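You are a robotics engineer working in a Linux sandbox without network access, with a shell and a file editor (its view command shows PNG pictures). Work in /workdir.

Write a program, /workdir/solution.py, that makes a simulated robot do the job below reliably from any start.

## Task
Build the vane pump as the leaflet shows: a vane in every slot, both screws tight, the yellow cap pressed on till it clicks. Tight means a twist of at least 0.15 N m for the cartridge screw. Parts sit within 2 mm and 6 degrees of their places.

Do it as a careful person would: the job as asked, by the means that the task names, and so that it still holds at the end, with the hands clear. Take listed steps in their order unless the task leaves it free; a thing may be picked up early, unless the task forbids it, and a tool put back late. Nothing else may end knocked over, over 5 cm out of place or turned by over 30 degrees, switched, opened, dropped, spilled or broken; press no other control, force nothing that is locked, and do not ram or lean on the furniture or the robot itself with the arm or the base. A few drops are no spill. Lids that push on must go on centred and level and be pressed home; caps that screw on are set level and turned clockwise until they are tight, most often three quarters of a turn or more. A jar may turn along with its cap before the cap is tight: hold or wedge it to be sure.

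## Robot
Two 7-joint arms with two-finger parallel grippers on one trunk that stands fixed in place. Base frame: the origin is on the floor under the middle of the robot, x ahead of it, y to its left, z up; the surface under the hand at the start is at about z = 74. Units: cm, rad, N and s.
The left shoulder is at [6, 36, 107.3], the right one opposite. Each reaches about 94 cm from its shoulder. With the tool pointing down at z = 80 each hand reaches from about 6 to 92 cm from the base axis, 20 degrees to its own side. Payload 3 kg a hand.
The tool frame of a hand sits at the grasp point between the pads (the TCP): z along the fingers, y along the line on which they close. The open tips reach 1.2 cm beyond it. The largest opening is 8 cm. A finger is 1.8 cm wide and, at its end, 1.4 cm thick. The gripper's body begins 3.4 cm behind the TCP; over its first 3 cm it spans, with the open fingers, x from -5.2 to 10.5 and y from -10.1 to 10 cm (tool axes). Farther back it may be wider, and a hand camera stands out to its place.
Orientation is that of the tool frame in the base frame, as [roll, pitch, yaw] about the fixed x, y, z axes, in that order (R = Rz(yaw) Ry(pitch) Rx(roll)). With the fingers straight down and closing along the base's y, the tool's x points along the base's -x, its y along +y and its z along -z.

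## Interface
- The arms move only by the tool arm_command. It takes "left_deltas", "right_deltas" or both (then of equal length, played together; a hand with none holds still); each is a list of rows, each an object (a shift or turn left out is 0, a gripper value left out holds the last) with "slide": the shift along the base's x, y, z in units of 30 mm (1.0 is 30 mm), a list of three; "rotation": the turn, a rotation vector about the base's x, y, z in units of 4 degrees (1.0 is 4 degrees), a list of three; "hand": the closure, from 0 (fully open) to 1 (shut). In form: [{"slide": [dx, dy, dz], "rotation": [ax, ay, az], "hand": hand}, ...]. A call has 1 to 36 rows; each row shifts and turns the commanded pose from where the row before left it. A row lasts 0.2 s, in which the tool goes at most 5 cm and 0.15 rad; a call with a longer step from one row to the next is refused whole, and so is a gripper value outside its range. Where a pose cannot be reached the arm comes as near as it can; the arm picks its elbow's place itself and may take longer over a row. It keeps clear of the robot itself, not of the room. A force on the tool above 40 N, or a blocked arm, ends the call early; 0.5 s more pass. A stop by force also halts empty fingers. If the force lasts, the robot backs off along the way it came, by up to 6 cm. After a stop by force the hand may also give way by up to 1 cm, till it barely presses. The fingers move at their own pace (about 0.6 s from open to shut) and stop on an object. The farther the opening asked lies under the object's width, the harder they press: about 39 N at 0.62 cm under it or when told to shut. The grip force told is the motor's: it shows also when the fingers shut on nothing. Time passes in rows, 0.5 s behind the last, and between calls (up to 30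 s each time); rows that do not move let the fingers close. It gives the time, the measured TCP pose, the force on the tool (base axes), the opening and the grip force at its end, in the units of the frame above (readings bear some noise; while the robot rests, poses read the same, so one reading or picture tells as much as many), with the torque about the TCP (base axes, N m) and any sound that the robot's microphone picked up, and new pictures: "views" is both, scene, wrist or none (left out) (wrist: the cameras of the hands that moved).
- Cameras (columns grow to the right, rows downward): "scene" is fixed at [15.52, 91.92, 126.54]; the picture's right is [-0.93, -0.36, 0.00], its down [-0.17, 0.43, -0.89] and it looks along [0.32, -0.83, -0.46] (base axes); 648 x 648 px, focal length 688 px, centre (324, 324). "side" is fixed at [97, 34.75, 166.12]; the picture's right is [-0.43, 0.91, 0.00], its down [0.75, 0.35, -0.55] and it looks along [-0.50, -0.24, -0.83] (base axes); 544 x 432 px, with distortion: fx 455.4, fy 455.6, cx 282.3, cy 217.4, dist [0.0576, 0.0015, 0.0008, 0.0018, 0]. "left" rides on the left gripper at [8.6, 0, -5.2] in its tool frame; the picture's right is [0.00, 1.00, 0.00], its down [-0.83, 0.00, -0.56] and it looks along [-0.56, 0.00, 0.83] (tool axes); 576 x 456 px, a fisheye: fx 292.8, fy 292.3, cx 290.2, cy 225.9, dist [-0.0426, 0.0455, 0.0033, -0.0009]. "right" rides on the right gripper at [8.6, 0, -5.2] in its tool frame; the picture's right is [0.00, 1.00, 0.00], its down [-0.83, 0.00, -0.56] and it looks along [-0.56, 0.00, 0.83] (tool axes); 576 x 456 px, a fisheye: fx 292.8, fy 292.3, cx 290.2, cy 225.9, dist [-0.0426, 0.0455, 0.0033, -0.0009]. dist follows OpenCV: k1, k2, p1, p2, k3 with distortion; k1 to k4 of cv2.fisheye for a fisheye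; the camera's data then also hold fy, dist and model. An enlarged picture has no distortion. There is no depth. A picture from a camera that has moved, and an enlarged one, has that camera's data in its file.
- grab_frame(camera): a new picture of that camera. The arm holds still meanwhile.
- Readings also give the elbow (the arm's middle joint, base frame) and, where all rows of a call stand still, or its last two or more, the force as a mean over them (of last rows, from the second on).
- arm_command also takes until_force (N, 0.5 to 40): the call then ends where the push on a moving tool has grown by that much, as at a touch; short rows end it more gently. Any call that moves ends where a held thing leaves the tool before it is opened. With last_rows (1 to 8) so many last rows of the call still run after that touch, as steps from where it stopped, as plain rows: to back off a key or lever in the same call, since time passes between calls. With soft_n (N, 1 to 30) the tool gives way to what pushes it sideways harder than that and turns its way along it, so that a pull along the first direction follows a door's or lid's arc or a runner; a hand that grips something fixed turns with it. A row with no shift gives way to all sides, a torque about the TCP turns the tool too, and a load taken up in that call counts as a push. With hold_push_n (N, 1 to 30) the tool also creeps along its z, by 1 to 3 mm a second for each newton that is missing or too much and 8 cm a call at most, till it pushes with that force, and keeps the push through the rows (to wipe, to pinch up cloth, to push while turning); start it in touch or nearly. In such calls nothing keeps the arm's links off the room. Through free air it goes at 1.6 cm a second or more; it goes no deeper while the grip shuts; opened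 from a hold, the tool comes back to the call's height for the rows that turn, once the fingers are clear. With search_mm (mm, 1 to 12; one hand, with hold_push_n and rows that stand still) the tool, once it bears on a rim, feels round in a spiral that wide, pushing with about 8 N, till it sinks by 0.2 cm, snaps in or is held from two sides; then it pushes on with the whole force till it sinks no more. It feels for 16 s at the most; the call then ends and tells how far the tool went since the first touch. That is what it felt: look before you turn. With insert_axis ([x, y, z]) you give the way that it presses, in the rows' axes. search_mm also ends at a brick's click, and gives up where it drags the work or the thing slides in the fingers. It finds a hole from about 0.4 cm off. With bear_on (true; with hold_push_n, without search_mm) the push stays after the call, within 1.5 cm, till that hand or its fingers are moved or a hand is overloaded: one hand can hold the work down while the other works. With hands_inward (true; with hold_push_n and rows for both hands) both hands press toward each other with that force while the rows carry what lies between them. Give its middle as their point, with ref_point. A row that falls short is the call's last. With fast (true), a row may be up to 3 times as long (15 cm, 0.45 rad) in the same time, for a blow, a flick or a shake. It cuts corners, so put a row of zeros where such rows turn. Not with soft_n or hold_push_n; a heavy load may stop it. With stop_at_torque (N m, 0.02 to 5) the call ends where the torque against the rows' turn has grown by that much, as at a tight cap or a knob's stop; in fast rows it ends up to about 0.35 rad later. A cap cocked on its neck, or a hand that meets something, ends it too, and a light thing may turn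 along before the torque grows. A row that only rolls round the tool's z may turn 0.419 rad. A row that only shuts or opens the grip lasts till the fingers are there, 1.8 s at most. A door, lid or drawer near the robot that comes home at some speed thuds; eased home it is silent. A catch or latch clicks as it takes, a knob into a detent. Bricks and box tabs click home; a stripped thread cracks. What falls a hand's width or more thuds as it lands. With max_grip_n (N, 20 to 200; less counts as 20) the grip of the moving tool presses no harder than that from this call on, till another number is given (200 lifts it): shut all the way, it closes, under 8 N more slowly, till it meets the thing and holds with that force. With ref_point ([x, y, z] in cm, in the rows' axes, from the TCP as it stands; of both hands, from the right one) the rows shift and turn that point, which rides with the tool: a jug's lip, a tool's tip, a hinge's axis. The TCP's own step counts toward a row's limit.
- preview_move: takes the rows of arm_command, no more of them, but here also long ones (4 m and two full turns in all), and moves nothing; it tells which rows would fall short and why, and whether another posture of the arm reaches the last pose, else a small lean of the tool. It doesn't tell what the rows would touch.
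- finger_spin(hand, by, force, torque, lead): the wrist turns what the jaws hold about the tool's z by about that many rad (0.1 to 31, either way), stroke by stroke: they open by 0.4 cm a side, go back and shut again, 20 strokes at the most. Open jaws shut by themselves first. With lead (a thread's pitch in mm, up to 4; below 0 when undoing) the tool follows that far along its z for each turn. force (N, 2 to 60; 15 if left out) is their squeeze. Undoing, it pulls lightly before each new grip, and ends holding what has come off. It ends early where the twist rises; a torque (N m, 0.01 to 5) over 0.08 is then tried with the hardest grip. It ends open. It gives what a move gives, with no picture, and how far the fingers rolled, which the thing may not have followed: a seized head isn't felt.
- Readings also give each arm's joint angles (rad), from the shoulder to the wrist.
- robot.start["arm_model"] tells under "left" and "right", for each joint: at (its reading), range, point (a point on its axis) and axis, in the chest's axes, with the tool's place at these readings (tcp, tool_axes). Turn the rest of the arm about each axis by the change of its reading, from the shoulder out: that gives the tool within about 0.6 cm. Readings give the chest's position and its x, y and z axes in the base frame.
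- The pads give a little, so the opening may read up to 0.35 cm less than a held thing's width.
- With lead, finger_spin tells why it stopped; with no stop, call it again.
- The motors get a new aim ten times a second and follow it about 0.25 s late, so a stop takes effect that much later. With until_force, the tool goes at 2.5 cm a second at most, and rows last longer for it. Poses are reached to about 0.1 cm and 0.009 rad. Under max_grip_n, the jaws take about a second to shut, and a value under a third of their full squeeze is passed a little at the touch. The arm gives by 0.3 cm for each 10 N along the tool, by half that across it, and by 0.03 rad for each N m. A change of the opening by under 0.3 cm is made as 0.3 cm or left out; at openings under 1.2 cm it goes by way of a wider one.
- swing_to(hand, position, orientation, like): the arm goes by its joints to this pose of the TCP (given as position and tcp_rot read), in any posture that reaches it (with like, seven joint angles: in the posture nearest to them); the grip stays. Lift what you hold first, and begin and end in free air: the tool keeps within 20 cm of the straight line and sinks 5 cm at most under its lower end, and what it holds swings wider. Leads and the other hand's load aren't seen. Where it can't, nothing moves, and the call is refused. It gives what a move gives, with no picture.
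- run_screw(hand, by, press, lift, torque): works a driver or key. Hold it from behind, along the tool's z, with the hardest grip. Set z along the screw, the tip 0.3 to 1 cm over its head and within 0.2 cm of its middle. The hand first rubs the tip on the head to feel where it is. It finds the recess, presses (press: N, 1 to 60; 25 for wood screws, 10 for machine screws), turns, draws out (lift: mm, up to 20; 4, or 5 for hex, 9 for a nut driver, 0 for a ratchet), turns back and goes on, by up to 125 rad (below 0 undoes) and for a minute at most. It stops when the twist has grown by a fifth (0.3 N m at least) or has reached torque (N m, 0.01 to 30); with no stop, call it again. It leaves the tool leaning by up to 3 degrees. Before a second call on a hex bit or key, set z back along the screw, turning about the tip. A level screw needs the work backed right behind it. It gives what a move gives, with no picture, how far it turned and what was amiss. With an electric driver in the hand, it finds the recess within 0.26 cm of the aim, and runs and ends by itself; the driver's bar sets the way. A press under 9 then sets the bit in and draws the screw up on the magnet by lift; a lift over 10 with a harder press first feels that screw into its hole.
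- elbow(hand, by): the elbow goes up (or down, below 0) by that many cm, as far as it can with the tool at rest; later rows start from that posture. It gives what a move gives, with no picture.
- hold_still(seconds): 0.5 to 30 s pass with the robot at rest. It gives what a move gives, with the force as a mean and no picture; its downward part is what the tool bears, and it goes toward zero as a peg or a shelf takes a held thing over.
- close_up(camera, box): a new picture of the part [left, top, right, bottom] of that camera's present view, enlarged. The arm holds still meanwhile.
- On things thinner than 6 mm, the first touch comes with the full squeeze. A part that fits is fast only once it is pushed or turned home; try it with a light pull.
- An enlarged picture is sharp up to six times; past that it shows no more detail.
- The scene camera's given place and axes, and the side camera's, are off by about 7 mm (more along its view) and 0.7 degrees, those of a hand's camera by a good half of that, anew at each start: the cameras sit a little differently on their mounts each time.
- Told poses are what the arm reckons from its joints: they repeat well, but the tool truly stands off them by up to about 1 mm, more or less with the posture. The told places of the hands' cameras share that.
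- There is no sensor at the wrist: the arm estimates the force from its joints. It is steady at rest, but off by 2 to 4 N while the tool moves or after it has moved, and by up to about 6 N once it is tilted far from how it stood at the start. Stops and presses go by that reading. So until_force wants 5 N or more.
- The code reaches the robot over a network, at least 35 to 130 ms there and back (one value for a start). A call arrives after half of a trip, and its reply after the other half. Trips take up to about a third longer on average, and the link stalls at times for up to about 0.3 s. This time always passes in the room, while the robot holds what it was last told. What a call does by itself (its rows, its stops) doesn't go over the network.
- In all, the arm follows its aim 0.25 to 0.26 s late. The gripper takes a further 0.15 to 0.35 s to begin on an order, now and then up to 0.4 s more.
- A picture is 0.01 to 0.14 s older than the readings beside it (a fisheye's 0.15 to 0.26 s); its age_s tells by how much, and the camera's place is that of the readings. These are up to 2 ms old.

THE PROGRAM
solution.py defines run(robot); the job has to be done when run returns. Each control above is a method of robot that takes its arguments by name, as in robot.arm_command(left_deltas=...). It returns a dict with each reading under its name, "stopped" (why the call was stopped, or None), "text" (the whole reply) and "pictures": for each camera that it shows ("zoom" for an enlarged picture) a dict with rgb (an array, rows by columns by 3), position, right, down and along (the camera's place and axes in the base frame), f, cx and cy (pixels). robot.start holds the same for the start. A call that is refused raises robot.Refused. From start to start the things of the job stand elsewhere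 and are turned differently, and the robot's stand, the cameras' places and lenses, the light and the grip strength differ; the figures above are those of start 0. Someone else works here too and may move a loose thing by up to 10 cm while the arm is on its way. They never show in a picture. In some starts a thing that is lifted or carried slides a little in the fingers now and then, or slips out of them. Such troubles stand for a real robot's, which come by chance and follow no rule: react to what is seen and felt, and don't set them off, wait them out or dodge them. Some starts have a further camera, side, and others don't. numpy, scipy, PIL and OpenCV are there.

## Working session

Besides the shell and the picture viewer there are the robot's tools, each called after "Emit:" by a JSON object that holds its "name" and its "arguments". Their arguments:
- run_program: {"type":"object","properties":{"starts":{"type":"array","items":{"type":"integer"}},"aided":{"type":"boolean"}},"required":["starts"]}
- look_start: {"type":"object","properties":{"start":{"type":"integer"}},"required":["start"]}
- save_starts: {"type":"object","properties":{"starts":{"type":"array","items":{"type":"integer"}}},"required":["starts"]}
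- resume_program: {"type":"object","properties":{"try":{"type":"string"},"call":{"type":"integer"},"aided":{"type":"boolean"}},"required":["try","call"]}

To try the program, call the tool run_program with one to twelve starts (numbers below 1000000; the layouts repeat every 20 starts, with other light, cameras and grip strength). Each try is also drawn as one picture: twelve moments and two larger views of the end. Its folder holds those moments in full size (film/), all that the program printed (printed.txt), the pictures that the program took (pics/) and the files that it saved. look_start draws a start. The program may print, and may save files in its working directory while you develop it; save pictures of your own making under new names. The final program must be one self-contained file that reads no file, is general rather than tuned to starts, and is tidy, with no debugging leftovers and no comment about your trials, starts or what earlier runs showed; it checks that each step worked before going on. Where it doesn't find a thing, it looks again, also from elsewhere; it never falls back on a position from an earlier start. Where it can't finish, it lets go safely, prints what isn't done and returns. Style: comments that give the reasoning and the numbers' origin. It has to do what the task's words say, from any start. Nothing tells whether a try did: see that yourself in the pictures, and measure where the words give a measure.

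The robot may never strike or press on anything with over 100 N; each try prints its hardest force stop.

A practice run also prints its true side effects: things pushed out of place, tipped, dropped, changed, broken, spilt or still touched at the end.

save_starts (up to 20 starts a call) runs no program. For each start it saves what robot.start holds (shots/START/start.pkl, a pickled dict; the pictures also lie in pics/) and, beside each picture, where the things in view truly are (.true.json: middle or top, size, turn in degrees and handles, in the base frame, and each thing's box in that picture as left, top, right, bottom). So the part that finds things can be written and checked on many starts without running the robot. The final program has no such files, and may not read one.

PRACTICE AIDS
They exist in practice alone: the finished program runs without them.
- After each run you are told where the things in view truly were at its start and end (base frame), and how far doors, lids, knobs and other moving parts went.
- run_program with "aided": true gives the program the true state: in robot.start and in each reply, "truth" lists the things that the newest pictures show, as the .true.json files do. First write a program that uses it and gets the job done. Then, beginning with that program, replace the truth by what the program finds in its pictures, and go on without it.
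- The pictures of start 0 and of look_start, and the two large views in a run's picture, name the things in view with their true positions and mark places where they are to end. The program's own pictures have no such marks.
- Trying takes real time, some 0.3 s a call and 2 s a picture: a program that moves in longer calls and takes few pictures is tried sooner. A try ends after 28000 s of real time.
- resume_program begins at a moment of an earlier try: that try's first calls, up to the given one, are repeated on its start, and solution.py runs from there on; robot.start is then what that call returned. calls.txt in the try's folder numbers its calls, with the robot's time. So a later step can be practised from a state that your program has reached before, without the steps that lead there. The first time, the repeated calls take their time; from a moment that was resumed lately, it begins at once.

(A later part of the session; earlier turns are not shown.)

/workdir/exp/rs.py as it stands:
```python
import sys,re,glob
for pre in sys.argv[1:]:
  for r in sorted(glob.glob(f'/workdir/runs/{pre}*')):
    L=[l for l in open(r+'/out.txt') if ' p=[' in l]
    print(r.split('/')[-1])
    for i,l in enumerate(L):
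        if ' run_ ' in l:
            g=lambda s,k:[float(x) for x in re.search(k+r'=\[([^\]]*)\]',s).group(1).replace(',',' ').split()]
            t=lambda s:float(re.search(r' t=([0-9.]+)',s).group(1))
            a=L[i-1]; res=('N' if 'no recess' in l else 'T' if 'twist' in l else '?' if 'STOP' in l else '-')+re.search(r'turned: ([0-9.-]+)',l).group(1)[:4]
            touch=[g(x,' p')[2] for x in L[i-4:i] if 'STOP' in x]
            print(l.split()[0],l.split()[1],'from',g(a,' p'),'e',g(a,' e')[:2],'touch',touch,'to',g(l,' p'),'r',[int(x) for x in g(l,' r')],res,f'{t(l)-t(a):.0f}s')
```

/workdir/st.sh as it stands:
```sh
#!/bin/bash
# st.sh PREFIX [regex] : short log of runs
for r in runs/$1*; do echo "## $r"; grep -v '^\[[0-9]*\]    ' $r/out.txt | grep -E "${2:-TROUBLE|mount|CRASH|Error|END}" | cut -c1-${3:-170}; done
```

Emit:
{"name": "run_program", "arguments": {"starts": [34,35,36,37,38,39,40,41,42,43,44,45]}}

```text
start 34: the program ran to its end; ended at 1547 s after 786 calls; force stops 0; side effects: none; picture: runs/033_start34/film.png
truly, at the start (base frame, cm): vane pump body middle [64.1, 20.1, 77.9], turned 10.0 degrees; locating pin middle [42.0, -8.4, 76.5], turned -90.0 degrees; locating pin middle [42.0, -12.8, 76.5], turned -90.0 degrees; cam ring middle [52.2, -2.1, 75.1], turned -88.0 degrees; slotted rotor middle [41.4, 13.9, 75.1], turned 36.0 degrees; vane middle [43.0, 27.6, 75.6], turned -90.0 degrees; vane middle [43.0, 31.8, 75.6], turned -90.0 degrees; vane middle [43.0, 36.0, 75.6], turned -90.0 degrees; vane middle [43.0, 40.2, 75.6], turned -90.0 degrees; vane middle [43.0, 44.4, 75.6], turned -90.0 degrees; vane middle [52.0, 27.6, 75.6], turned -90.0 degrees; vane middle [52.0, 31.8, 75.6], turned -90.0 degrees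; vane middle [52.0, 36.0, 75.6], turned -90.0 degrees; vane middle [52.0, 40.2, 75.6], turned -90.0 degrees; vane middle [52.0, 44.4, 75.6], turned -90.0 degrees; pressure plate middle [67.8, -7.2, 75.1], turned -172.0 degrees
truly, at the end (base frame, cm): vane pump body middle [64.0, 20.0, 77.9], turned 9.0 degrees; locating pin middle [63.1, 16.5, 78.4], turned -92.0 degrees; locating pin middle [64.9, 23.4, 78.4], turned -2.0 degrees; cam ring middle [64.0, 20.0, 78.7], turned -171.0 degrees; slotted rotor middle [64.0, 20.0, 78.7], turned 7.0 degrees; vane middle [64.9, 18.1, 78.7], turned -65.0 degrees; vane middle [66.1, 20.2, 78.7], turned 7.0 degrees; vane middle [65.5, 21.4, 78.7], turned -137.0 degrees; vane middle [63.1, 21.8, 78.7], turned 115.0 degrees; vane middle [62.1, 21.0, 78.7], turned 148.0 degrees; vane middle [61.9, 19.7, 78.7], turned 7.0 degrees; vane middle [62.3, 18.4, 78.7], turned 43.0 degrees; vane middle [63.6, 17.9, 78.7], turned 80.0 degrees; vane middle [65.8, 19.0, 78.7], turned 151.0 degrees; vane middle [64.4, 22.0, 78.7], turned 79.0 degrees; pressure plate middle [63.9, 20.0, 80.9], turned -171.0 degrees

start 35: the program ran to its end; ended at 1899 s after 965 calls; force stops 0; side effects: none; picture: runs/033_start35/film.png
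truly, at the start (base frame, cm): vane pump body middle [33.0, -13.3, 77.9], turned 33.0 degrees; locating pin middle [32.0, -33.4, 76.5], turned -90.0 degrees; locating pin middle [32.0, -37.8, 76.5], turned -90.0 degrees; cam ring middle [50.2, -24.3, 75.1], turned 88.0 degrees; slotted rotor middle [52.4, 20.2, 75.1], turned -98.0 degrees; vane middle [33.0, 2.6, 75.6], turned -90.0 degrees; vane middle [33.0, 6.8, 75.6], turned -90.0 degrees; vane middle [33.0, 11.0, 75.6], turned -90.0 degrees; vane middle [33.0, 15.2, 75.6], turned -90.0 degrees; vane middle [33.0, 19.4, 75.6], turned -90.0 degrees; vane middle [42.0, 2.6, 75.6], turned -90.0 degrees; vane middle [42.0, 6.8, 75.6], turned -90.0 degrees; vane middle [42.0, 11.0, 75.6], turned -90.0 degrees; vane middle [42.0, 15.2, 75.6], turned -90.0 degrees; vane middle [42.0, 19.4, 75.6], turned -90.0 degrees; pressure plate middle [60.8, -55.0, 75.1], turned 89.0 degrees
truly, at the end (base frame, cm): vane pump body middle [32.9, -13.4, 77.9], turned 32.0 degrees; locating pin middle [33.5, -17.0, 78.4], turned -68.0 degrees; locating pin middle [32.4, -9.9, 78.4], turned -68.0 degrees; cam ring middle [33.0, -13.4, 78.7], turned -148.0 degrees; slotted rotor middle [32.9, -13.4, 78.7], turned -147.0 degrees; vane middle [31.2, -14.5, 78.7], turned -147.0 degrees; vane middle [33.5, -15.4, 78.7], turned -74.0 degrees; vane middle [35.0, -13.5, 78.7], turned 177.0 degrees; vane middle [33.6, -11.5, 78.7], turned -111.0 degrees; vane middle [31.3, -12.1, 78.7], turned -40.0 degrees; vane middle [32.2, -15.4, 78.7], turned -110.0 degrees; vane middle [34.5, -14.7, 78.7], turned 141.0 degrees; vane middle [34.6, -12.3, 78.7], turned -147.0 degrees; vane middle [32.3, -11.4, 78.7], turned -75.0 degrees; vane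 middle [30.9, -13.3, 78.7], turned 177.0 degrees; pressure plate middle [32.9, -13.4, 80.9], turned -147.0 degrees

start 36: the program ran to its end; ended at 1591 s after 818 calls; force stops 0; side effects: none; picture: runs/033_start36/film.png
truly, at the start (base frame, cm): vane pump body middle [56.2, 0.7, 77.9], turned -21.0 degrees; locating pin middle [52.0, -23.4, 76.5], turned -90.0 degrees; locating pin middle [52.0, -27.8, 76.5], turned -90.0 degrees; cam ring middle [62.4, -20.7, 75.1], turned -138.0 degrees; slotted rotor middle [72.9, 15.8, 75.1], turned -22.0 degrees; vane middle [53.0, 12.6, 75.6], turned -90.0 degrees; vane middle [53.0, 16.8, 75.6], turned -90.0 degrees; vane middle [53.0, 21.0, 75.6], turned -90.0 degrees; vane middle [53.0, 25.2, 75.6], turned -90.0 degrees; vane middle [53.0, 29.4, 75.6], turned -90.0 degrees; vane middle [62.0, 12.6, 75.6], turned -90.0 degrees; vane middle [62.0, 16.8, 75.6], turned -90.0 degrees; vane middle [62.0, 21.0, 75.6], turned -90.0 degrees; vane middle [62.0, 25.2, 75.6], turned -90.0 degrees; vane middle [62.0, 29.4, 75.6], turned -90.0 degrees; pressure plate middle [76.4, -15.8, 75.1], turned 76.0 degrees
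truly, at the end (base frame, cm): vane pump body middle [56.2, 0.7, 77.9], turned -21.0 degrees; locating pin middle [53.7, -1.9, 78.4], turned -76.0 degrees; locating pin middle [58.8, 3.2, 78.4], turned -75.0 degrees; cam ring middle [56.2, 0.6, 78.7], turned -21.0 degrees; slotted rotor middle [56.2, 0.7, 78.7], turned -19.0 degrees; vane middle [54.3, 1.3, 78.7], turned -20.0 degrees; vane middle [55.0, -1.0, 78.7], turned 52.0 degrees; vane middle [57.4, -1.0, 78.7], turned -56.0 degrees; vane middle [58.2, 1.3, 78.7], turned 17.0 degrees; vane middle [56.2, 2.8, 78.7], turned -91.0 degrees; vane middle [54.2, 0.1, 78.7], turned 17.0 degrees; vane middle [56.2, -1.5, 78.7], turned -92.0 degrees; vane middle [58.2, 0.0, 78.7], turned -19.0 degrees; vane middle [57.4, 2.3, 78.7], turned 52.0 degrees; vane middle [55.0, 2.4, 78.7], turned -55.0 degrees; pressure plate middle [56.2, 0.6, 80.9], turned 159.0 degrees

start 37: the program ran to its end; ended at 1546 s after 791 calls; force stops 0; side effects: none; picture: runs/033_start37/film.png
truly, at the start (base frame, cm): vane pump body middle [50.2, 8.5, 77.9], turned 172.0 degrees; locating pin middle [32.0, -18.4, 76.5], turned -90.0 degrees; locating pin middle [32.0, -22.8, 76.5], turned -90.0 degrees; cam ring middle [44.5, -22.0, 75.1], turned 174.0 degrees; slotted rotor middle [29.3, 4.6, 75.1], turned -41.0 degrees; vane middle [33.0, 17.6, 75.6], turned -90.0 degrees; vane middle [33.0, 21.8, 75.6], turned -90.0 degrees; vane middle [33.0, 26.0, 75.6], turned -90.0 degrees; vane middle [33.0, 30.2, 75.6], turned -90.0 degrees; vane middle [33.0, 34.4, 75.6], turned -90.0 degrees; vane middle [42.0, 17.6, 75.6], turned -90.0 degrees; vane middle [42.0, 21.8, 75.6], turned -90.0 degrees; vane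 middle [42.0, 26.0, 75.6], turned -90.0 degrees; vane middle [42.0, 30.2, 75.6], turned -90.0 degrees; vane middle [42.0, 34.4, 75.6], turned -90.0 degrees; pressure plate middle [55.6, -7.7, 75.1], turned 174.0 degrees
truly, at the end (base frame, cm): vane pump body middle [50.2, 8.6, 77.9], turned 171.0 degrees; locating pin middle [48.2, 5.6, 78.4], turned -77.0 degrees; locating pin middle [52.1, 11.6, 78.4], turned -84.0 degrees; cam ring middle [50.2, 8.6, 78.7], turned 171.0 degrees; slotted rotor middle [50.2, 8.6, 78.7], turned -10.0 degrees; vane middle [50.5, 6.5, 78.7], turned -82.0 degrees; vane middle [51.6, 7.1, 78.7], turned -45.0 degrees; vane middle [52.0, 9.5, 78.7], turned -153.0 degrees; vane middle [49.9, 10.6, 78.7], turned -82.0 degrees; vane middle [48.7, 10.1, 78.7], turned -45.0 degrees; vane middle [48.1, 8.9, 78.7], turned -10.0 degrees; vane middle [48.3, 7.6, 78.7], turned 26.0 degrees; vane middle [49.2, 6.7, 78.7], turned -117.0 degrees; vane middle [52.2, 8.2, 78.7], turned -9.0 degrees; vane middle [51.1, 10.4, 78.7], turned -118.0 degrees; pressure plate middle [50.2, 8.5, 80.9], turned 171.0 degrees

start 38: the program ran to its end; ended at 1921 s after 1019 calls; force stops 0; side effects: none; picture: runs/033_start38/film.png
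truly, at the start (base frame, cm): vane pump body middle [60.2, -2.9, 77.9], turned 15.0 degrees; locating pin middle [47.0, -28.4, 76.5], turned -90.0 degrees; locating pin middle [47.0, -32.8, 76.5], turned -90.0 degrees; cam ring middle [65.1, -18.3, 75.1], turned 63.0 degrees; slotted rotor middle [46.9, 34.8, 75.1], turned 164.0 degrees; vane middle [48.0, 7.6, 75.6], turned -90.0 degrees; vane middle [48.0, 11.8, 75.6], turned -90.0 degrees; vane middle [48.0, 16.0, 75.6], turned -90.0 degrees; vane middle [48.0, 20.2, 75.6], turned -90.0 degrees; vane middle [48.0, 24.4, 75.6], turned -90.0 degrees; vane middle [57.0, 7.6, 75.6], turned -90.0 degrees; vane middle [57.0, 11.8, 75.6], turned -90.0 degrees; vane middle [57.0, 16.0, 75.6], turned -90.0 degrees; vane middle [57.0, 20.2, 75.6], turned -90.0 degrees; vane middle [57.0, 24.4, 75.6], turned -90.0 degrees; pressure plate middle [57.6, -31.4, 75.1], turned -88.0 degrees
truly, at the end (base frame, cm): vane pump body middle [60.3, -2.8, 77.9], turned 15.0 degrees; locating pin middle [59.7, -6.3, 78.4], turned -70.0 degrees; cam ring middle [60.2, -2.7, 78.7], turned -164.0 degrees; slotted rotor middle [60.3, -2.8, 78.7], turned -163.0 degrees; vane middle [60.2, -4.8, 78.7], turned -92.0 degrees; vane middle [62.2, -3.4, 78.7], turned 161.0 degrees; vane middle [62.2, -2.2, 78.7], turned -163.0 degrees; vane middle [60.3, -0.5, 78.7], turned -91.0 degrees; vane middle [58.3, -2.1, 78.7], turned -20.0 degrees; vane middle [58.3, -3.4, 78.7], turned -163.0 degrees; vane middle [59.0, -4.4, 78.7], turned 53.0 degrees; vane middle [61.5, -4.5, 78.7], turned -55.0 degrees; vane middle [61.5, -1.1, 78.7], turned 53.0 degrees; vane middle [59.1, -1.1, 78.7], turned -55.0 degrees; pressure plate middle [60.3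, -2.8, 80.9], turned 15.0 degrees; flanged bush middle [60.3, -2.8, 81.3], turned -118.0 degrees
GAVE UP 19 tightening

start 39: the program ran to its end; ended at 1598 s after 786 calls; force stops 0; side effects: none; picture: runs/033_start39/film.png
truly, at the start (base frame, cm): vane pump body middle [67.2, 4.7, 77.9], turned -56.0 degrees; locating pin middle [47.0, -18.4, 76.5], turned -90.0 degrees; locating pin middle [47.0, -22.8, 76.5], turned -90.0 degrees; cam ring middle [46.9, 1.6, 75.1], turned -27.0 degrees; slotted rotor middle [70.0, 28.9, 75.1], turned -12.0 degrees; vane middle [48.0, 17.6, 75.6], turned -90.0 degrees; vane middle [48.0, 21.8, 75.6], turned -90.0 degrees; vane middle [48.0, 26.0, 75.6], turned -90.0 degrees; vane middle [48.0, 30.2, 75.6], turned -90.0 degrees; vane middle [48.0, 34.4, 75.6], turned -90.0 degrees; vane middle [57.0, 17.6, 75.6], turned -90.0 degrees; vane middle [57.0, 21.8, 75.6], turned -90.0 degrees; vane middle [57.0, 26.0, 75.6], turned -90.0 degrees; vane middle [57.0, 30.2, 75.6], turned -90.0 degrees; vane middle [57.0, 34.4, 75.6], turned -90.0 degrees; pressure plate middle [69.4, -26.4, 75.1], turned -24.0 degrees
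truly, at the end (base frame, cm): vane pump body middle [67.3, 4.6, 77.9], turned -56.0 degrees; locating pin middle [63.7, 4.0, 78.4], turned -67.0 degrees; locating pin middle [70.8, 5.2, 78.4], turned -67.0 degrees; cam ring middle [67.2, 4.6, 78.7], turned 124.0 degrees; slotted rotor middle [67.3, 4.6, 78.7], turned -57.0 degrees; vane middle [66.1, 6.3, 78.7], turned -57.0 degrees; vane middle [68.4, 2.9, 78.7], turned -57.0 degrees; vane middle [69.2, 5.1, 78.7], turned 16.0 degrees; pressure plate middle [67.2, 4.6, 80.9], turned -56.0 degrees; flanged bush middle [67.3, 4.6, 81.3], turned -94.0 degrees; cartridge screw middle [65.4, 1.6, 79.0], turned 167.0 degrees; cartridge screw middle [69.2, 7.6, 79.0], turned -173.0 degrees; yellow dust cap middle [67.2, 4.6, 82.1], turned 24.0 degrees

start 40: the program ran to its end; ended at 1635 s after 826 calls; force stops 0; side effects: none; picture: runs/033_start40/film.png
truly, at the start (base frame, cm): vane pump body middle [47.1, 15.4, 77.9], turned 95.0 degrees; locating pin middle [37.0, -8.4, 76.5], turned -90.0 degrees; locating pin middle [37.0, -12.8, 76.5], turned -90.0 degrees; cam ring middle [64.2, -28.0, 75.1], turned -172.0 degrees; slotted rotor middle [35.2, 7.3, 75.1], turned -154.0 degrees; vane middle [38.0, 27.6, 75.6], turned -90.0 degrees; vane middle [38.0, 31.8, 75.6], turned -90.0 degrees; vane middle [38.0, 36.0, 75.6], turned -90.0 degrees; vane middle [38.0, 40.2, 75.6], turned -90.0 degrees; vane middle [38.0, 44.4, 75.6], turned -90.0 degrees; vane middle [47.0, 27.6, 75.6], turned -90.0 degrees; vane middle [47.0, 31.8, 75.6], turned -90.0 degrees; vane middle [47.0, 36.0, 75.6], turned -90.0 degrees; vane middle [47.0, 40.2, 75.6], turned -90.0 degrees; vane middle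 [47.0, 44.4, 75.6], turned -90.0 degrees; pressure plate middle [59.9, 2.6, 75.1], turned -74.0 degrees
truly, at the end (base frame, cm): vane pump body middle [47.1, 15.4, 77.9], turned 95.0 degrees; locating pin middle [50.5, 14.3, 78.4], turned -61.0 degrees; locating pin middle [43.7, 16.5, 78.4], turned -61.0 degrees; cam ring middle [47.2, 15.4, 78.7], turned 96.0 degrees; slotted rotor middle [47.1, 15.4, 78.7], turned -82.0 degrees; vane middle [48.6, 13.9, 78.7], turned -47.0 degrees; vane middle [49.0, 16.3, 78.7], turned 26.0 degrees; vane middle [46.9, 17.4, 78.7], turned -82.0 degrees; vane middle [45.1, 15.7, 78.7], turned 170.0 degrees; vane middle [46.2, 13.6, 78.7], turned 64.0 degrees; vane middle [47.4, 13.4, 78.7], turned -83.0 degrees; vane middle [49.2, 15.1, 78.7], turned -10.0 degrees; vane middle [48.1, 17.2, 78.7], turned -118.0 degrees; vane middle [45.7, 16.9, 78.7], turned 134.0 degrees; vane middle [45.2, 14.5, 78.7], turned -154.0 degrees; pressure plate middle [47.1, 15.4, 80.9], turned -84.0 degrees

start 41: the program ran to its end; ended at 1677 s after 839 calls; force stops 0; side effects: none; picture: runs/033_start41/film.png
truly, at the start (base frame, cm): vane pump body middle [60.5, 20.1, 77.9], turned -178.0 degrees; locating pin middle [42.0, -3.4, 76.5], turned -90.0 degrees; locating pin middle [42.0, -7.8, 76.5], turned -90.0 degrees; cam ring middle [59.8, -4.4, 75.1], turned -120.0 degrees; slotted rotor middle [44.1, 13.7, 75.1], turned 96.0 degrees; vane middle [43.0, 32.6, 75.6], turned -90.0 degrees; vane middle [43.0, 36.8, 75.6], turned -90.0 degrees; vane middle [43.0, 41.0, 75.6], turned -90.0 degrees; vane middle [43.0, 45.2, 75.6], turned -90.0 degrees; vane middle [43.0, 49.4, 75.6], turned -90.0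 degrees; vane middle [52.0, 32.6, 75.6], turned -90.0 degrees; vane middle [52.0, 36.8, 75.6], turned -90.0 degrees; vane middle [52.0, 41.0, 75.6], turned -90.0 degrees; vane middle [52.0, 45.2, 75.6], turned -90.0 degrees; vane middle [52.0, 49.4, 75.6], turned -90.0 degrees; pressure plate middle [75.9, -14.2, 75.1], turned 36.0 degrees
truly, at the end (base frame, cm): vane pump body middle [60.4, 20.0, 77.9], turned -178.0 degrees; locating pin middle [59.1, 16.7, 78.4], turned -16.0 degrees; locating pin middle [61.8, 23.3, 78.4], turned -13.0 degrees; cam ring middle [60.5, 20.0, 78.7], turned -178.0 degrees; slotted rotor middle [60.4, 20.0, 78.7], turned -178.0 degrees; vane middle [59.8, 18.0, 78.7], turned -107.0 degrees; vane middle [62.1, 18.9, 78.7], turned 144.0 degrees; vane middle [62.1, 21.3, 78.7], turned -143.0 degrees; vane middle [59.7, 22.0, 78.7], turned 110.0 degrees; vane middle [58.7, 21.2, 78.7], turned 146.0 degrees; vane middle [58.4, 20.0, 78.7], turned 2.0 degrees; vane middle [58.8, 18.8, 78.7], turned -142.0 degrees; vane middle [61.1, 18.1, 78.7], turned 109.0 degrees; vane middle [62.5, 20.1, 78.7], turned -179.0 degrees; vane middle [61.0, 22.0, 78.7], turned -105.0 degrees; pressure plate middle [60.4, 20.0, 80.9], turned 1.0 degrees

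start 42: the program ran to its end; ended at 1625 s after 854 calls; force stops 0; side effects: none; picture: runs/033_start42/film.png
truly, at the start (base frame, cm): vane pump body middle [56.2, 1.7, 77.9], turned 35.0 degrees; locating pin middle [37.0, -18.4, 76.5], turned -90.0 degrees; locating pin middle [37.0, -22.8, 76.5], turned -90.0 degrees; cam ring middle [33.1, -0.5, 75.1], turned -3.0 degrees; slotted rotor middle [51.9, 40.0, 75.1], turned 18.0 degrees; vane middle [38.0, 17.6, 75.6], turned -90.0 degrees; vane middle [38.0, 21.8, 75.6], turned -90.0 degrees; vane middle [38.0, 26.0, 75.6], turned -90.0 degrees; vane middle [38.0, 30.2, 75.6], turned -90.0 degrees; vane middle [38.0, 34.4, 75.6], turned -90.0 degrees; vane middle [47.0, 17.6, 75.6], turned -90.0 degrees; vane middle [47.0, 21.8, 75.6], turned -90.0 degrees; vane middle [47.0, 26.0, 75.6], turned -90.0 degrees; vane middle [47.0, 30.2, 75.6], turned -90.0 degrees; vane middle [47.0, 34.4, 75.6], turned -90.0 degrees; pressure plate middle [47.2, -18.0, 75.1], turned 122.0 degrees
truly, at the end (base frame, cm): vane pump body middle [56.3, 1.7, 77.9], turned 35.0 degrees; locating pin middle [56.9, -1.8, 78.4], turned -71.0 degrees; locating pin middle [55.6, 5.3, 78.4], turned -48.0 degrees; cam ring middle [56.3, 1.7, 78.7], turned 35.0 degrees; slotted rotor middle [56.3, 1.7, 78.7], turned 34.0 degrees; vane middle [56.8, -0.3, 78.7], turned -74.0 degrees; vane middle [58.3, 1.7, 78.7], turned -2.0 degrees; vane middle [57.0, 3.7, 78.7], turned -110.0 degrees; vane middle [55.7, 3.7, 78.7], turned -74.0 degrees; vane middle [54.2, 1.8, 78.7], turned -2.0 degrees; vane middle [54.5, 0.6, 78.7], turned -146.0 degrees; vane middle [55.5, -0.2, 78.7], turned -111.0 degrees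; vane middle [57.9, 0.5, 78.7], turned -38.0 degrees; vane middle [58.0, 2.9, 78.7], turned 34.0 degrees; vane middle [54.6, 3.0, 78.7], turned -38.0 degrees; pressure plate middle [56.2, 1.8, 80.9], turned -145.0 degrees

start 43: the program ran to its end; ended at 1534 s after 805 calls; force stops 0; side effects: none; picture: runs/033_start43/film.png
truly, at the start (base frame, cm): vane pump body middle [38.1, 1.6, 77.9], turned -20.0 degrees; locating pin middle [32.0, -18.4, 76.5], turned -90.0 degrees; locating pin middle [32.0, -22.8, 76.5], turned -90.0 degrees; cam ring middle [58.5, -33.7, 75.1], turned -153.0 degrees; slotted rotor middle [54.0, 15.0, 75.1], turned -4.0 degrees; vane middle [33.0, 17.6, 75.6], turned -90.0 degrees; vane middle [33.0, 21.8, 75.6], turned -90.0 degrees; vane middle [33.0, 26.0, 75.6], turned -90.0 degrees; vane middle [33.0, 30.2, 75.6], turned -90.0 degrees; vane middle [33.0, 34.4, 75.6], turned -90.0 degrees; vane middle [42.0, 17.6, 75.6], turned -90.0 degrees; vane middle [42.0, 21.8, 75.6], turned -90.0 degrees; vane middle [42.0, 26.0, 75.6], turned -90.0 degrees; vane middle [42.0, 30.2, 75.6], turned -90.0 degrees; vane middle [42.0, 34.4, 75.6], turned -90.0 degrees; pressure plate middle [56.1, -15.7, 75.1], turned -110.0 degrees
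truly, at the end (base frame, cm): vane pump body middle [38.1, 1.6, 77.9], turned -21.0 degrees; locating pin middle [35.6, -1.0, 78.4], turned -76.0 degrees; locating pin middle [40.6, 4.1, 78.4], turned -76.0 degrees; cam ring middle [38.1, 1.6, 78.7], turned -20.0 degrees; slotted rotor middle [38.2, 1.6, 78.7], turned -22.0 degrees; vane middle [40.1, 0.8, 78.7], turned -23.0 degrees; vane middle [39.5, 3.2, 78.7], turned -129.0 degrees; vane middle [37.0, 3.3, 78.7], turned -57.0 degrees; vane middle [36.2, 2.4, 78.7], turned -22.0 degrees; vane middle [36.7, -0.1, 78.7], turned -129.0 degrees; vane middle [39.2, -0.2, 78.7], turned -58.0 degrees; vane middle [38.3, 3.7, 78.7], turned -93.0 degrees; pressure plate middle [38.2, 1.6, 80.9], turned -20.0 degrees; flanged bush middle [38.2, 1.6, 81.3], turned 2.0 degrees; cartridge screw middle [38.4, -2.0, 79.0], turned -133.0 degrees; cartridge screw middle [37.9, 5.2, 79.0], turned 51.0 degrees

start 44: the program ran to its end; ended at 1518 s after 779 calls; force stops 0; side effects: none; picture: runs/033_start44/film.png
truly, at the start (base frame, cm): vane pump body middle [44.3, 6.8, 77.9], turned 73.0 degrees; locating pin middle [32.0, -8.4, 76.5], turned -90.0 degrees; locating pin middle [32.0, -12.8, 76.5], turned -90.0 degrees; cam ring middle [25.6, 4.2, 75.1], turned -110.0 degrees; slotted rotor middle [30.2, 22.3, 75.1], turned -87.0 degrees; vane middle [33.0, 27.6, 75.6], turned -90.0 degrees; vane middle [33.0, 31.8, 75.6], turned -90.0 degrees; vane middle [33.0, 36.0, 75.6], turned -90.0 degrees; vane middle [33.0, 40.2, 75.6], turned -90.0 degrees; vane middle [33.0, 44.4, 75.6], turned -90.0 degrees; vane middle [42.0, 27.6, 75.6], turned -90.0 degrees; vane middle [42.0, 31.8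, 75.6], turned -90.0 degrees; vane middle [42.0, 36.0, 75.6], turned -90.0 degrees; vane middle [42.0, 40.2, 75.6], turned -90.0 degrees; vane middle [42.0, 44.4, 75.6], turned -90.0 degrees; pressure plate middle [53.9, -16.1, 75.1], turned 119.0 degrees
truly, at the end (base frame, cm): vane pump body middle [44.3, 6.7, 77.9], turned 72.0 degrees; locating pin middle [41.6, 9.1, 78.4], turned -60.0 degrees; locating pin middle [46.9, 4.3, 78.4], turned -121.0 degrees; cam ring middle [44.3, 6.7, 78.7], turned -108.0 degrees; slotted rotor middle [44.3, 6.7, 78.7], turned -108.0 degrees; vane middle [43.6, 8.6, 78.7], turned -72.0 degrees; vane middle [42.2, 6.7, 78.7], turned 1.0 degrees; vane middle [43.7, 4.7, 78.7], turned 73.0 degrees; vane middle [46.0, 5.4, 78.7], turned 144.0 degrees; vane middle [46.0, 7.9, 78.7], turned -144.0 degrees; vane middle [44.9, 8.6, 78.7], turned -108.0 degrees; vane middle [42.6, 5.4, 78.7], turned -144.0 degrees; vane middle [45.0, 4.5, 78.7], turned 108.0 degrees; pressure plate middle [44.3, 6.6, 80.9], turned -108.0 degrees; flanged bush middle [44.3, 6.6, 81.3], turned 33.0 degrees; cartridge screw middle [40.7, 6.3, 79.0], turned 125.0 degrees

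start 45: the program ran to its end; ended at 1456 s after 762 calls; force stops 0; side effects: none; picture: runs/033_start45/film.png
truly, at the start (base frame, cm): vane pump body middle [60.2, 1.1, 77.9], turned 99.0 degrees; locating pin middle [57.0, -18.4, 76.5], turned -90.0 degrees; locating pin middle [57.0, -22.8, 76.5], turned -90.0 degrees; cam ring middle [73.2, 5.0, 75.1], turned 86.0 degrees; slotted rotor middle [49.3, 19.7, 75.1], turned -116.0 degrees; vane middle [58.0, 17.6, 75.6], turned -90.0 degrees; vane middle [58.0, 21.8, 75.6], turned -90.0 degrees; vane middle [58.0, 26.0, 75.6], turned -90.0 degrees; vane middle [58.0, 30.2, 75.6], turned -90.0 degrees; vane middle [58.0, 34.4, 75.6], turned -90.0 degrees; vane middle [67.0, 17.6, 75.6], turned -90.0 degrees; vane middle [67.0, 21.8, 75.6], turned -90.0 degrees; vane middle [67.0, 26.0, 75.6], turned -90.0 degrees; vane middle [67.0, 30.2, 75.6], turned -90.0 degrees; vane middle [67.0, 34.4, 75.6], turned -90.0 degrees; pressure plate middle [76.0, -22.3, 75.1], turned -84.0 degrees
truly, at the end (base frame, cm): vane pump body middle [60.3, 0.9, 77.9], turned 100.0 degrees; locating pin middle [56.8, 1.8, 78.4], turned -90.0 degrees; locating pin middle [63.8, 0.0, 78.4], turned -90.0 degrees; cam ring middle [60.3, 0.9, 78.7], turned 101.0 degrees; slotted rotor middle [60.3, 0.9, 78.7], turned -80.0 degrees; vane middle [59.9, 2.9, 78.7], turned -81.0 degrees; vane middle [58.2, 1.2, 78.7], turned -8.0 degrees; vane middle [59.4, -0.9, 78.7], turned -115.0 degrees; vane middle [61.8, -0.5, 78.7], turned -44.0 degrees; vane middle [62.1, 1.9, 78.7], turned 27.0 degrees; vane middle [58.8, 2.3, 78.7], turned -44.0 degrees; vane middle [58.4, -0.1, 78.7], turned 28.0 degrees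; vane middle [60.6, -1.1, 78.7], turned -80.0 degrees; vane middle [62.3, 0.6, 78.7], turned -9.0 degrees; vane middle [61.1, 2.8, 78.7], turned -115.0 degrees; pressure plate middle [60.3, 0.9, 80.9], turned -79.0 degrees
```

```bash
cd /workdir; ./st.sh 033 TROUBLE 150 | head -60; python3 exp/rs.py 033 | head -80
```

```text
## runs/033_start34
[597] TROUBLE the screw doesn't show in its seat
## runs/033_start35
[191] TROUBLE the rotor didn't come up
[396] TROUBLE the vane doesn't show in its seat
[531] TROUBLE the vane is nowhere to be seen
[919] TROUBLE the jaws didn't close on the cap as they should
## runs/033_start36
[144] TROUBLE the ring isn't where it was seen
[166] TROUBLE the jaws didn't close on the ring as they should
## runs/033_start37
[151] TROUBLE the jaws didn't close on the ring as they should
## runs/033_start38
[182] TROUBLE the rotor isn't where it was seen
[488] TROUBLE stopped in row 7 (right hand): the held thing left the tool; the commanded pose is now the measured one
[771] TROUBLE stopped in row 15 (right hand): the held thing left the tool; the commanded pose is now the measured one
[818] TROUBLE the key doesn't go into the hole
[824] TROUBLE the key doesn't go into the hole
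[830] TROUBLE the key doesn't go into the hole
[836] TROUBLE the key doesn't go into the hole
[842] TROUBLE the key doesn't go into the hole
[848] TROUBLE the key doesn't go into the hole
[854] TROUBLE the key doesn't go into the hole
[959] TROUBLE the key doesn't go into the hole
[1017] TROUBLE no hand gets at the key
## runs/033_start39
## runs/033_start40
## runs/033_start41
[478] TROUBLE the pump wasn't where it had been
[721] TROUBLE the key has swung in the fingers
## runs/033_start42
[610] TROUBLE the screw has shifted in the fingers
[733] TROUBLE the key has swung in the fingers
## runs/033_start43
## runs/033_start44
[179] TROUBLE the jaws didn't close on the rotor as they should
## runs/033_start45
033_start34
[633] l from [65.88, 16.88, 92.29] e [-0.06, -0.03] touch [] to [65.7, 17.04, 91.79] r [-3, 0, 2268] -8.27 64s
[645] l from [66.04, 17.02, 92.17] e [0.05, 0.07] touch [] to [65.81, 16.99, 91.55] r [11, -1, 2277] -11.0 47s
[658] l from [66.0, 17.09, 91.9] e [0.02, 0.13] touch [] to [65.89, 16.93, 91.19] r [5, -4, 2132] -2.28 56s
[669] l from [65.98, 17.04, 91.35] e [-0.03, 0.04] touch [90.51] to [65.92, 16.9, 90.37] r [1, -12, -198] T4.17 50s
[682] l from [62.06, 23.03, 92.35] e [-0.03, 0.08] touch [] to [61.87, 23.02, 91.7] r [15, -8, 2091] -12.2 57s
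[695] l from [62.12, 23.03, 92.06] e [0.03, 0.07] touch [] to [62.04, 22.93, 91.08] r [24, -10, 2153] -11.0 50s
[707] l from [62.12, 22.96, 91.46] e [-0.05, -0.05] touch [] to [61.95, 22.97, 90.3] r [28, 0, 2479] T7.92 53s
[720] l from [66.14, 16.97, 91.49] e [-0.02, -0.04] touch [] to [65.94, 16.86, 90.37] r [2, -31, -371] T0.08 17s
[730] l from [62.21, 23.01, 91.47] e [-0.05, -0.01] touch [90.7] to [62.02, 22.88, 90.35] r [0, -35, -859] T0.08 21s
033_start35
[779] r from [36.1, -15.37, 92.42] e [0.01, 0.03] touch [91.57] to [35.91, -15.32, 91.47] r [-1, -8, -1941] -11.2 66s
[790] r from [36.12, -15.3, 92.09] e [0.01, -0.02] touch [91.2] to [35.95, -15.36, 91.27] r [1, -2, -2182] -3.68 52s
[802] r from [36.1, -15.31, 91.83] e [0.01, -0.02] touch [] to [36.02, -15.28, 91.08] r [2, -11, -2177] -3.68 51s
[813] r from [36.1, -15.29, 91.26] e [0.0, -0.04] touch [90.46] to [36.01, -15.33, 90.31] r [0, -8, -582] T6.30 40s
[822] r from [30.07, -11.38, 92.23] e [0.0, -0.0] touch [91.43] to [29.92, -11.41, 91.43] r [-2, -14, -2782] -9.66 55s
[835] r from [30.16, -11.37, 92.21] e [0.03, -0.06] touch [] to [29.96, -11.46, 91.31] r [-6, -16, -2726] -4.73 56s
[845] r from [30.1, -11.32, 91.9] e [-0.01, -0.01] touch [91.06] to [29.91, -11.52, 91.36] r [1, -20, -2724] -9.49 49s
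[858] r from [30.09, -11.25, 91.63] e [-0.04, 0.03] touch [] to [29.96, -11.34, 90.29] r [8, -6, 669] T1.37 56s
[871] r from [36.19, -15.27, 91.58] e [0.01, 0.01] touch [] to [35.94, -15.35, 90.28] r [16, -4, 1286] T1.03 37s
[884] r from [30.16, -11.33, 91.55] e [0.06, -0.02] touch [] to [30.02, -11.51, 90.28] r [30, -11, -599] T0.08 20s
033_start36
[661] r from [56.35, -2.96, 92.42] e [-0.01, -0.04] touch [] to [56.31, -3.03, 91.47] r [6, 6, -2055] -5.95 72s
[672] r from [56.33, -2.85, 91.7] e [-0.07, 0.03] touch [90.86] to [56.28, -3.04, 91.54] r [0, -4, -1957] -12.4 52s
[683] r from [56.42, -2.93, 91.79] e [-0.0, -0.06] touch [90.94] to [56.14, -3.02, 91.34] r [7, -14, -2071] -6.65 58s
[693] r from [56.47, -2.78, 91.62] e [0.01, 0.04] touch [90.82] to [56.38, -2.86, 90.32] r [5, -5, -125] T0.34 19s
[703] r from [56.14, 4.34, 92.29] e [0.05, 0.05] touch [91.46] to [56.0, 4.19, 91.56] r [-5, -6, -2516] -2.46 55s
[712] r from [56.04, 4.26, 92.23] e [-0.04, -0.06] touch [91.42] to [55.83, 4.03, 91.68] r [0, -16, -2052] -8.62 49s
[722] r from [56.11, 4.38, 92.01] e [-0.04, -0.0] touch [91.12] to [55.94, 4.11, 91.47] r [-3, -21, -2441] -9.32 50s
[735] r from [56.13, 4.42, 91.79] e [-0.02, 0.04] touch [] to [56.07, 4.11, 90.96] r [-10, -20, -2509] -2.46 64s
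[744] r from [56.13, 4.53, 91.72] e [0.01, 0.05] touch [90.87] to [55.96, 4.29, 90.33] r [29, -23, 143] T2.30 30s
[755] r from [56.57, -2.55, 91.16] e [-0.0, 0.05] touch [90.32] to [56.49, -2.72, 90.33] r [10, -11, -203] T0.08 29s
[764] r from [56.17, 4.57, 91.52] e [0.02, 0.05] touch [90.65] to [56.0, 4.31, 90.31] r [19, -38, -1054] T0.08 22s
033_start37
[642] r from [51.12, 5.06, 91.86] e [-0.03, -0.02] touch [] to [51.13, 5.09, 91.4] r [-8, -4, -2045] -10.0 68s
[653] r from [51.18, 5.14, 91.72] e [0.04, 0.02] touch [90.8] to [51.03, 4.98, 91.54] r [1, -2, -1931] -8.79 55s
[666] r from [51.09, 5.15, 91.86] e [-0.07, 0.01] touch [] to [51.16, 5.11, 91.05] r [-10, -9, -2685] -2.63 51s
[678] r from [51.16, 5.15, 91.63] e [0.01, -0.01] touch [] to [51.2, 5.09, 90.34] r [-1, 0, -1443] T2.09 34s
[688] r from [49.27, 12.06, 92.4] e [-0.04, -0.02] touch [91.49] to [49.1, 11.9, 91.74] r [2, -12, -1946] -12.3 66s
[699] r from [49.35, 12.12, 92.07] e [0.01, 0.02] touch [91.18] to [49.1, 11.83, 91.39] r [1, -21, -2375] -15.8 60s
[711] r from [49.32, 12.16, 91.71] e [-0.04, 0.0] touch [] to [49.2, 12.09, 90.38] r [17, -12, 138] T1.95 49s
[724] r from [51.32, 5.26, 91.55] e [0.08, -0.05] touch [] to [51.05, 5.17, 90.33] r [15, 5, 1538] T0.0 24s
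[736] r from [49.34, 12.24, 91.49] e [-0.03, 0.02] touch [] to [49.4, 12.28, 90.34] r [-2, 11, -58] T0.36 24s
033_start38
[656] r from [62.54, -5.44, 92.37] e [-0.0, 0.02] touch [91.48] to [62.31, -5.58, 91.88] r [3, -10, -2432] -9.32 59s
[668] r from [62.56, -5.5, 92.11] e [0.0, -0.03] touch [] to [62.49, -5.58, 91.35] r [-1, 3, -2582] -1.06 55s
[681] r from [62.53, -5.48, 92.07] e [-0.06, -0.01] touch [] to [62.43, -5.54, 91.47] r [-2, -16, -2470] -9.84 47s
[691] r from [62.6, -5.45, 91.95] e [0.01, -0.0] touch [91.03] to [62.5, -5.49, 91.09] r [-4, -18, -2501] -5.96 50s
[701] r from [62.61, -5.38, 91.74] e [-0.02, 0.02] touch [90.86] to [62.55, -5.48, 90.37] r [0, -11, -825] T0.33 11s
[710] r from [58.19, 0.16, 92.37] e [0.05, -0.01] touch [91.53] to [57.99, -0.1, 91.89] r [3, -12, -2078] -6.12 61s
[720] r from [58.13, 0.18, 92.15] e [0.0, -0.02] touch [91.3] to [57.93, -0.14, 91.57] r [-7, -24, -2443] -10.1 48s
[733] r from [58.14, 0.15, 91.85] e [0.01, -0.07] touch [] to [57.96, -0.07, 91.45] r [-16, -22, -2594] -4.39 52s
[745] r from [58.16, 0.28, 91.77] e [-0.0, 0.04] touch [] to [58.08, 0.11, 90.36] r [19, -15, -339] T1.95 50s
[758] r from [62.67, -5.21, 91.62] e [-0.03, 0.04] touch [] to [62.47, -5.51, 90.38] r [22, -38, -907] T0.08 22s
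[769] r from [58.24, 0.39, 91.55] e [0.04, 0.03] touch [90.71] to [57.96, 0.03, 90.37] r [38, -32, -513] T0.08 20s
033_start39
[625] r from [65.47, 1.49, 92.22] e [0.0, -0.02] touch [91.36] to [65.24, 1.48, 91.68] r [7, 4, -2308] -6.31 65s
[634] r from [65.5, 1.53, 91.93] e [0.01, 0.01] touch [91.13] to [65.46, 1.41, 91.39] r [-13, 1, -2330] -11.9 53s
[643] r from [65.5, 1.51, 91.79] e [0.03, -0.01] touch [90.96] to [65.53, 1.45, 90.97] r [-8, 1, -2400] -1.23 70s
[654] r from [65.53, 1.56, 91.54] e [0.03, 0.03] touch [90.75] to [65.44, 1.55, 90.19] r [-2, -6, 329] T7.43 44s
[665] r from [69.22, 7.59, 91.83] e [-0.06, 0.03] touch [90.98] to [69.17, 7.54, 91.68] r [-11, 0, -2178] -6.49 60s
[676] r from [69.34, 7.52, 92.06] e [0.03, -0.07] touch [91.15] to [69.17, 7.53, 91.52] r [-1, -6, -2182] -7.57 48s
[689] r from [69.33, 7.6, 91.9] e [0.02, 0.02] touch [] to [69.26, 7.53, 91.02] r [-6, -6, -2098] -0.54 69s
[698] r from [69.27, 7.56, 91.81] e [0.05, 0.01] touch [90.96] to [69.14, 7.44, 91.21] r [-4, -9, -2196] -6.47 54s
[711] r from [69.21, 7.61, 91.59] e [-0.02, 0.03] touch [] to [69.23, 7.56, 90.2] r [9, -12, -388] T1.69 32s
[724] r from [65.63, 1.67, 91.43] e [0.09, 0.04] touch [] to [65.49, 1.51, 90.21] r [7, -13, -861] T0.08 21s
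[733] r from [69.33, 7.68, 91.41] e [0.01, -0.0] touch [90.58] to [69.26, 7.58, 90.21] r [12, -13, -533] T0.08 17s
033_start40
[658] r from [50.27, 16.94, 92.24] e [0.05, -0.07] touch [] to [50.19, 17.02, 91.82] r [3, 12, -2495] -5.95 58s
[671] r from [50.28, 17.03, 91.67] e [0.06, -0.02] touch [] to [50.3, 17.13, 91.27] r [-3, 9, -2618] -6.66 52s
[680] r from [50.24, 17.05, 91.89] e [0.01, 0.04] touch [91.07] to [50.25, 17.13, 91.45] r [-3, 4, -2518] -8.09 49s
[693] r from [50.27, 16.99, 91.63] e [0.03, -0.02] touch [] to [50.33, 17.14, 91.01] r [-10, 12, -2553] -1.92 67s
[703] r from [50.21, 17.01, 91.53] e [-0.02, -0.02] touch [90.74] to [50.27, 17.08, 90.29] r [-8, -1, -195] T2.14 31s
[715] r from [44.06, 13.51, 92.21] e [0.01, 0.03] touch [] to [43.96, 13.74, 91.51] r [-11, 1, -113] N0.0 63s
[727] r from [44.16, 13.49, 92.22] e [0.09, 0.02] touch [] to [44.07, 13.52, 91.41] r [-2, 23, -2577] -9.46 48s
[737] r from [44.12, 13.46, 92.06] e [0.04, 0.02] touch [91.15] to [44.04, 13.58, 91.08] r [-10, 19, -2431] -12.6 58s
[748] r from [44.04, 13.41, 91.79] e [-0.02, -0.02] touch [90.89] to [44.02, 13.66, 90.29] r [-5, 11, -2352] T8.44 45s
[759] r from [50.21, 17.0, 91.5] e [0.01, 0.04] touch [90.67] to [50.26, 17.02, 90.3] r [-1, 2, -359] T0.08 18s
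[772] r from [44.07, 13.36, 91.44] e [0.0, -0.07] touch [] to [44.06, 13.47, 90.3] r [1, 9, -408] T0.08 20s
033_start41
```

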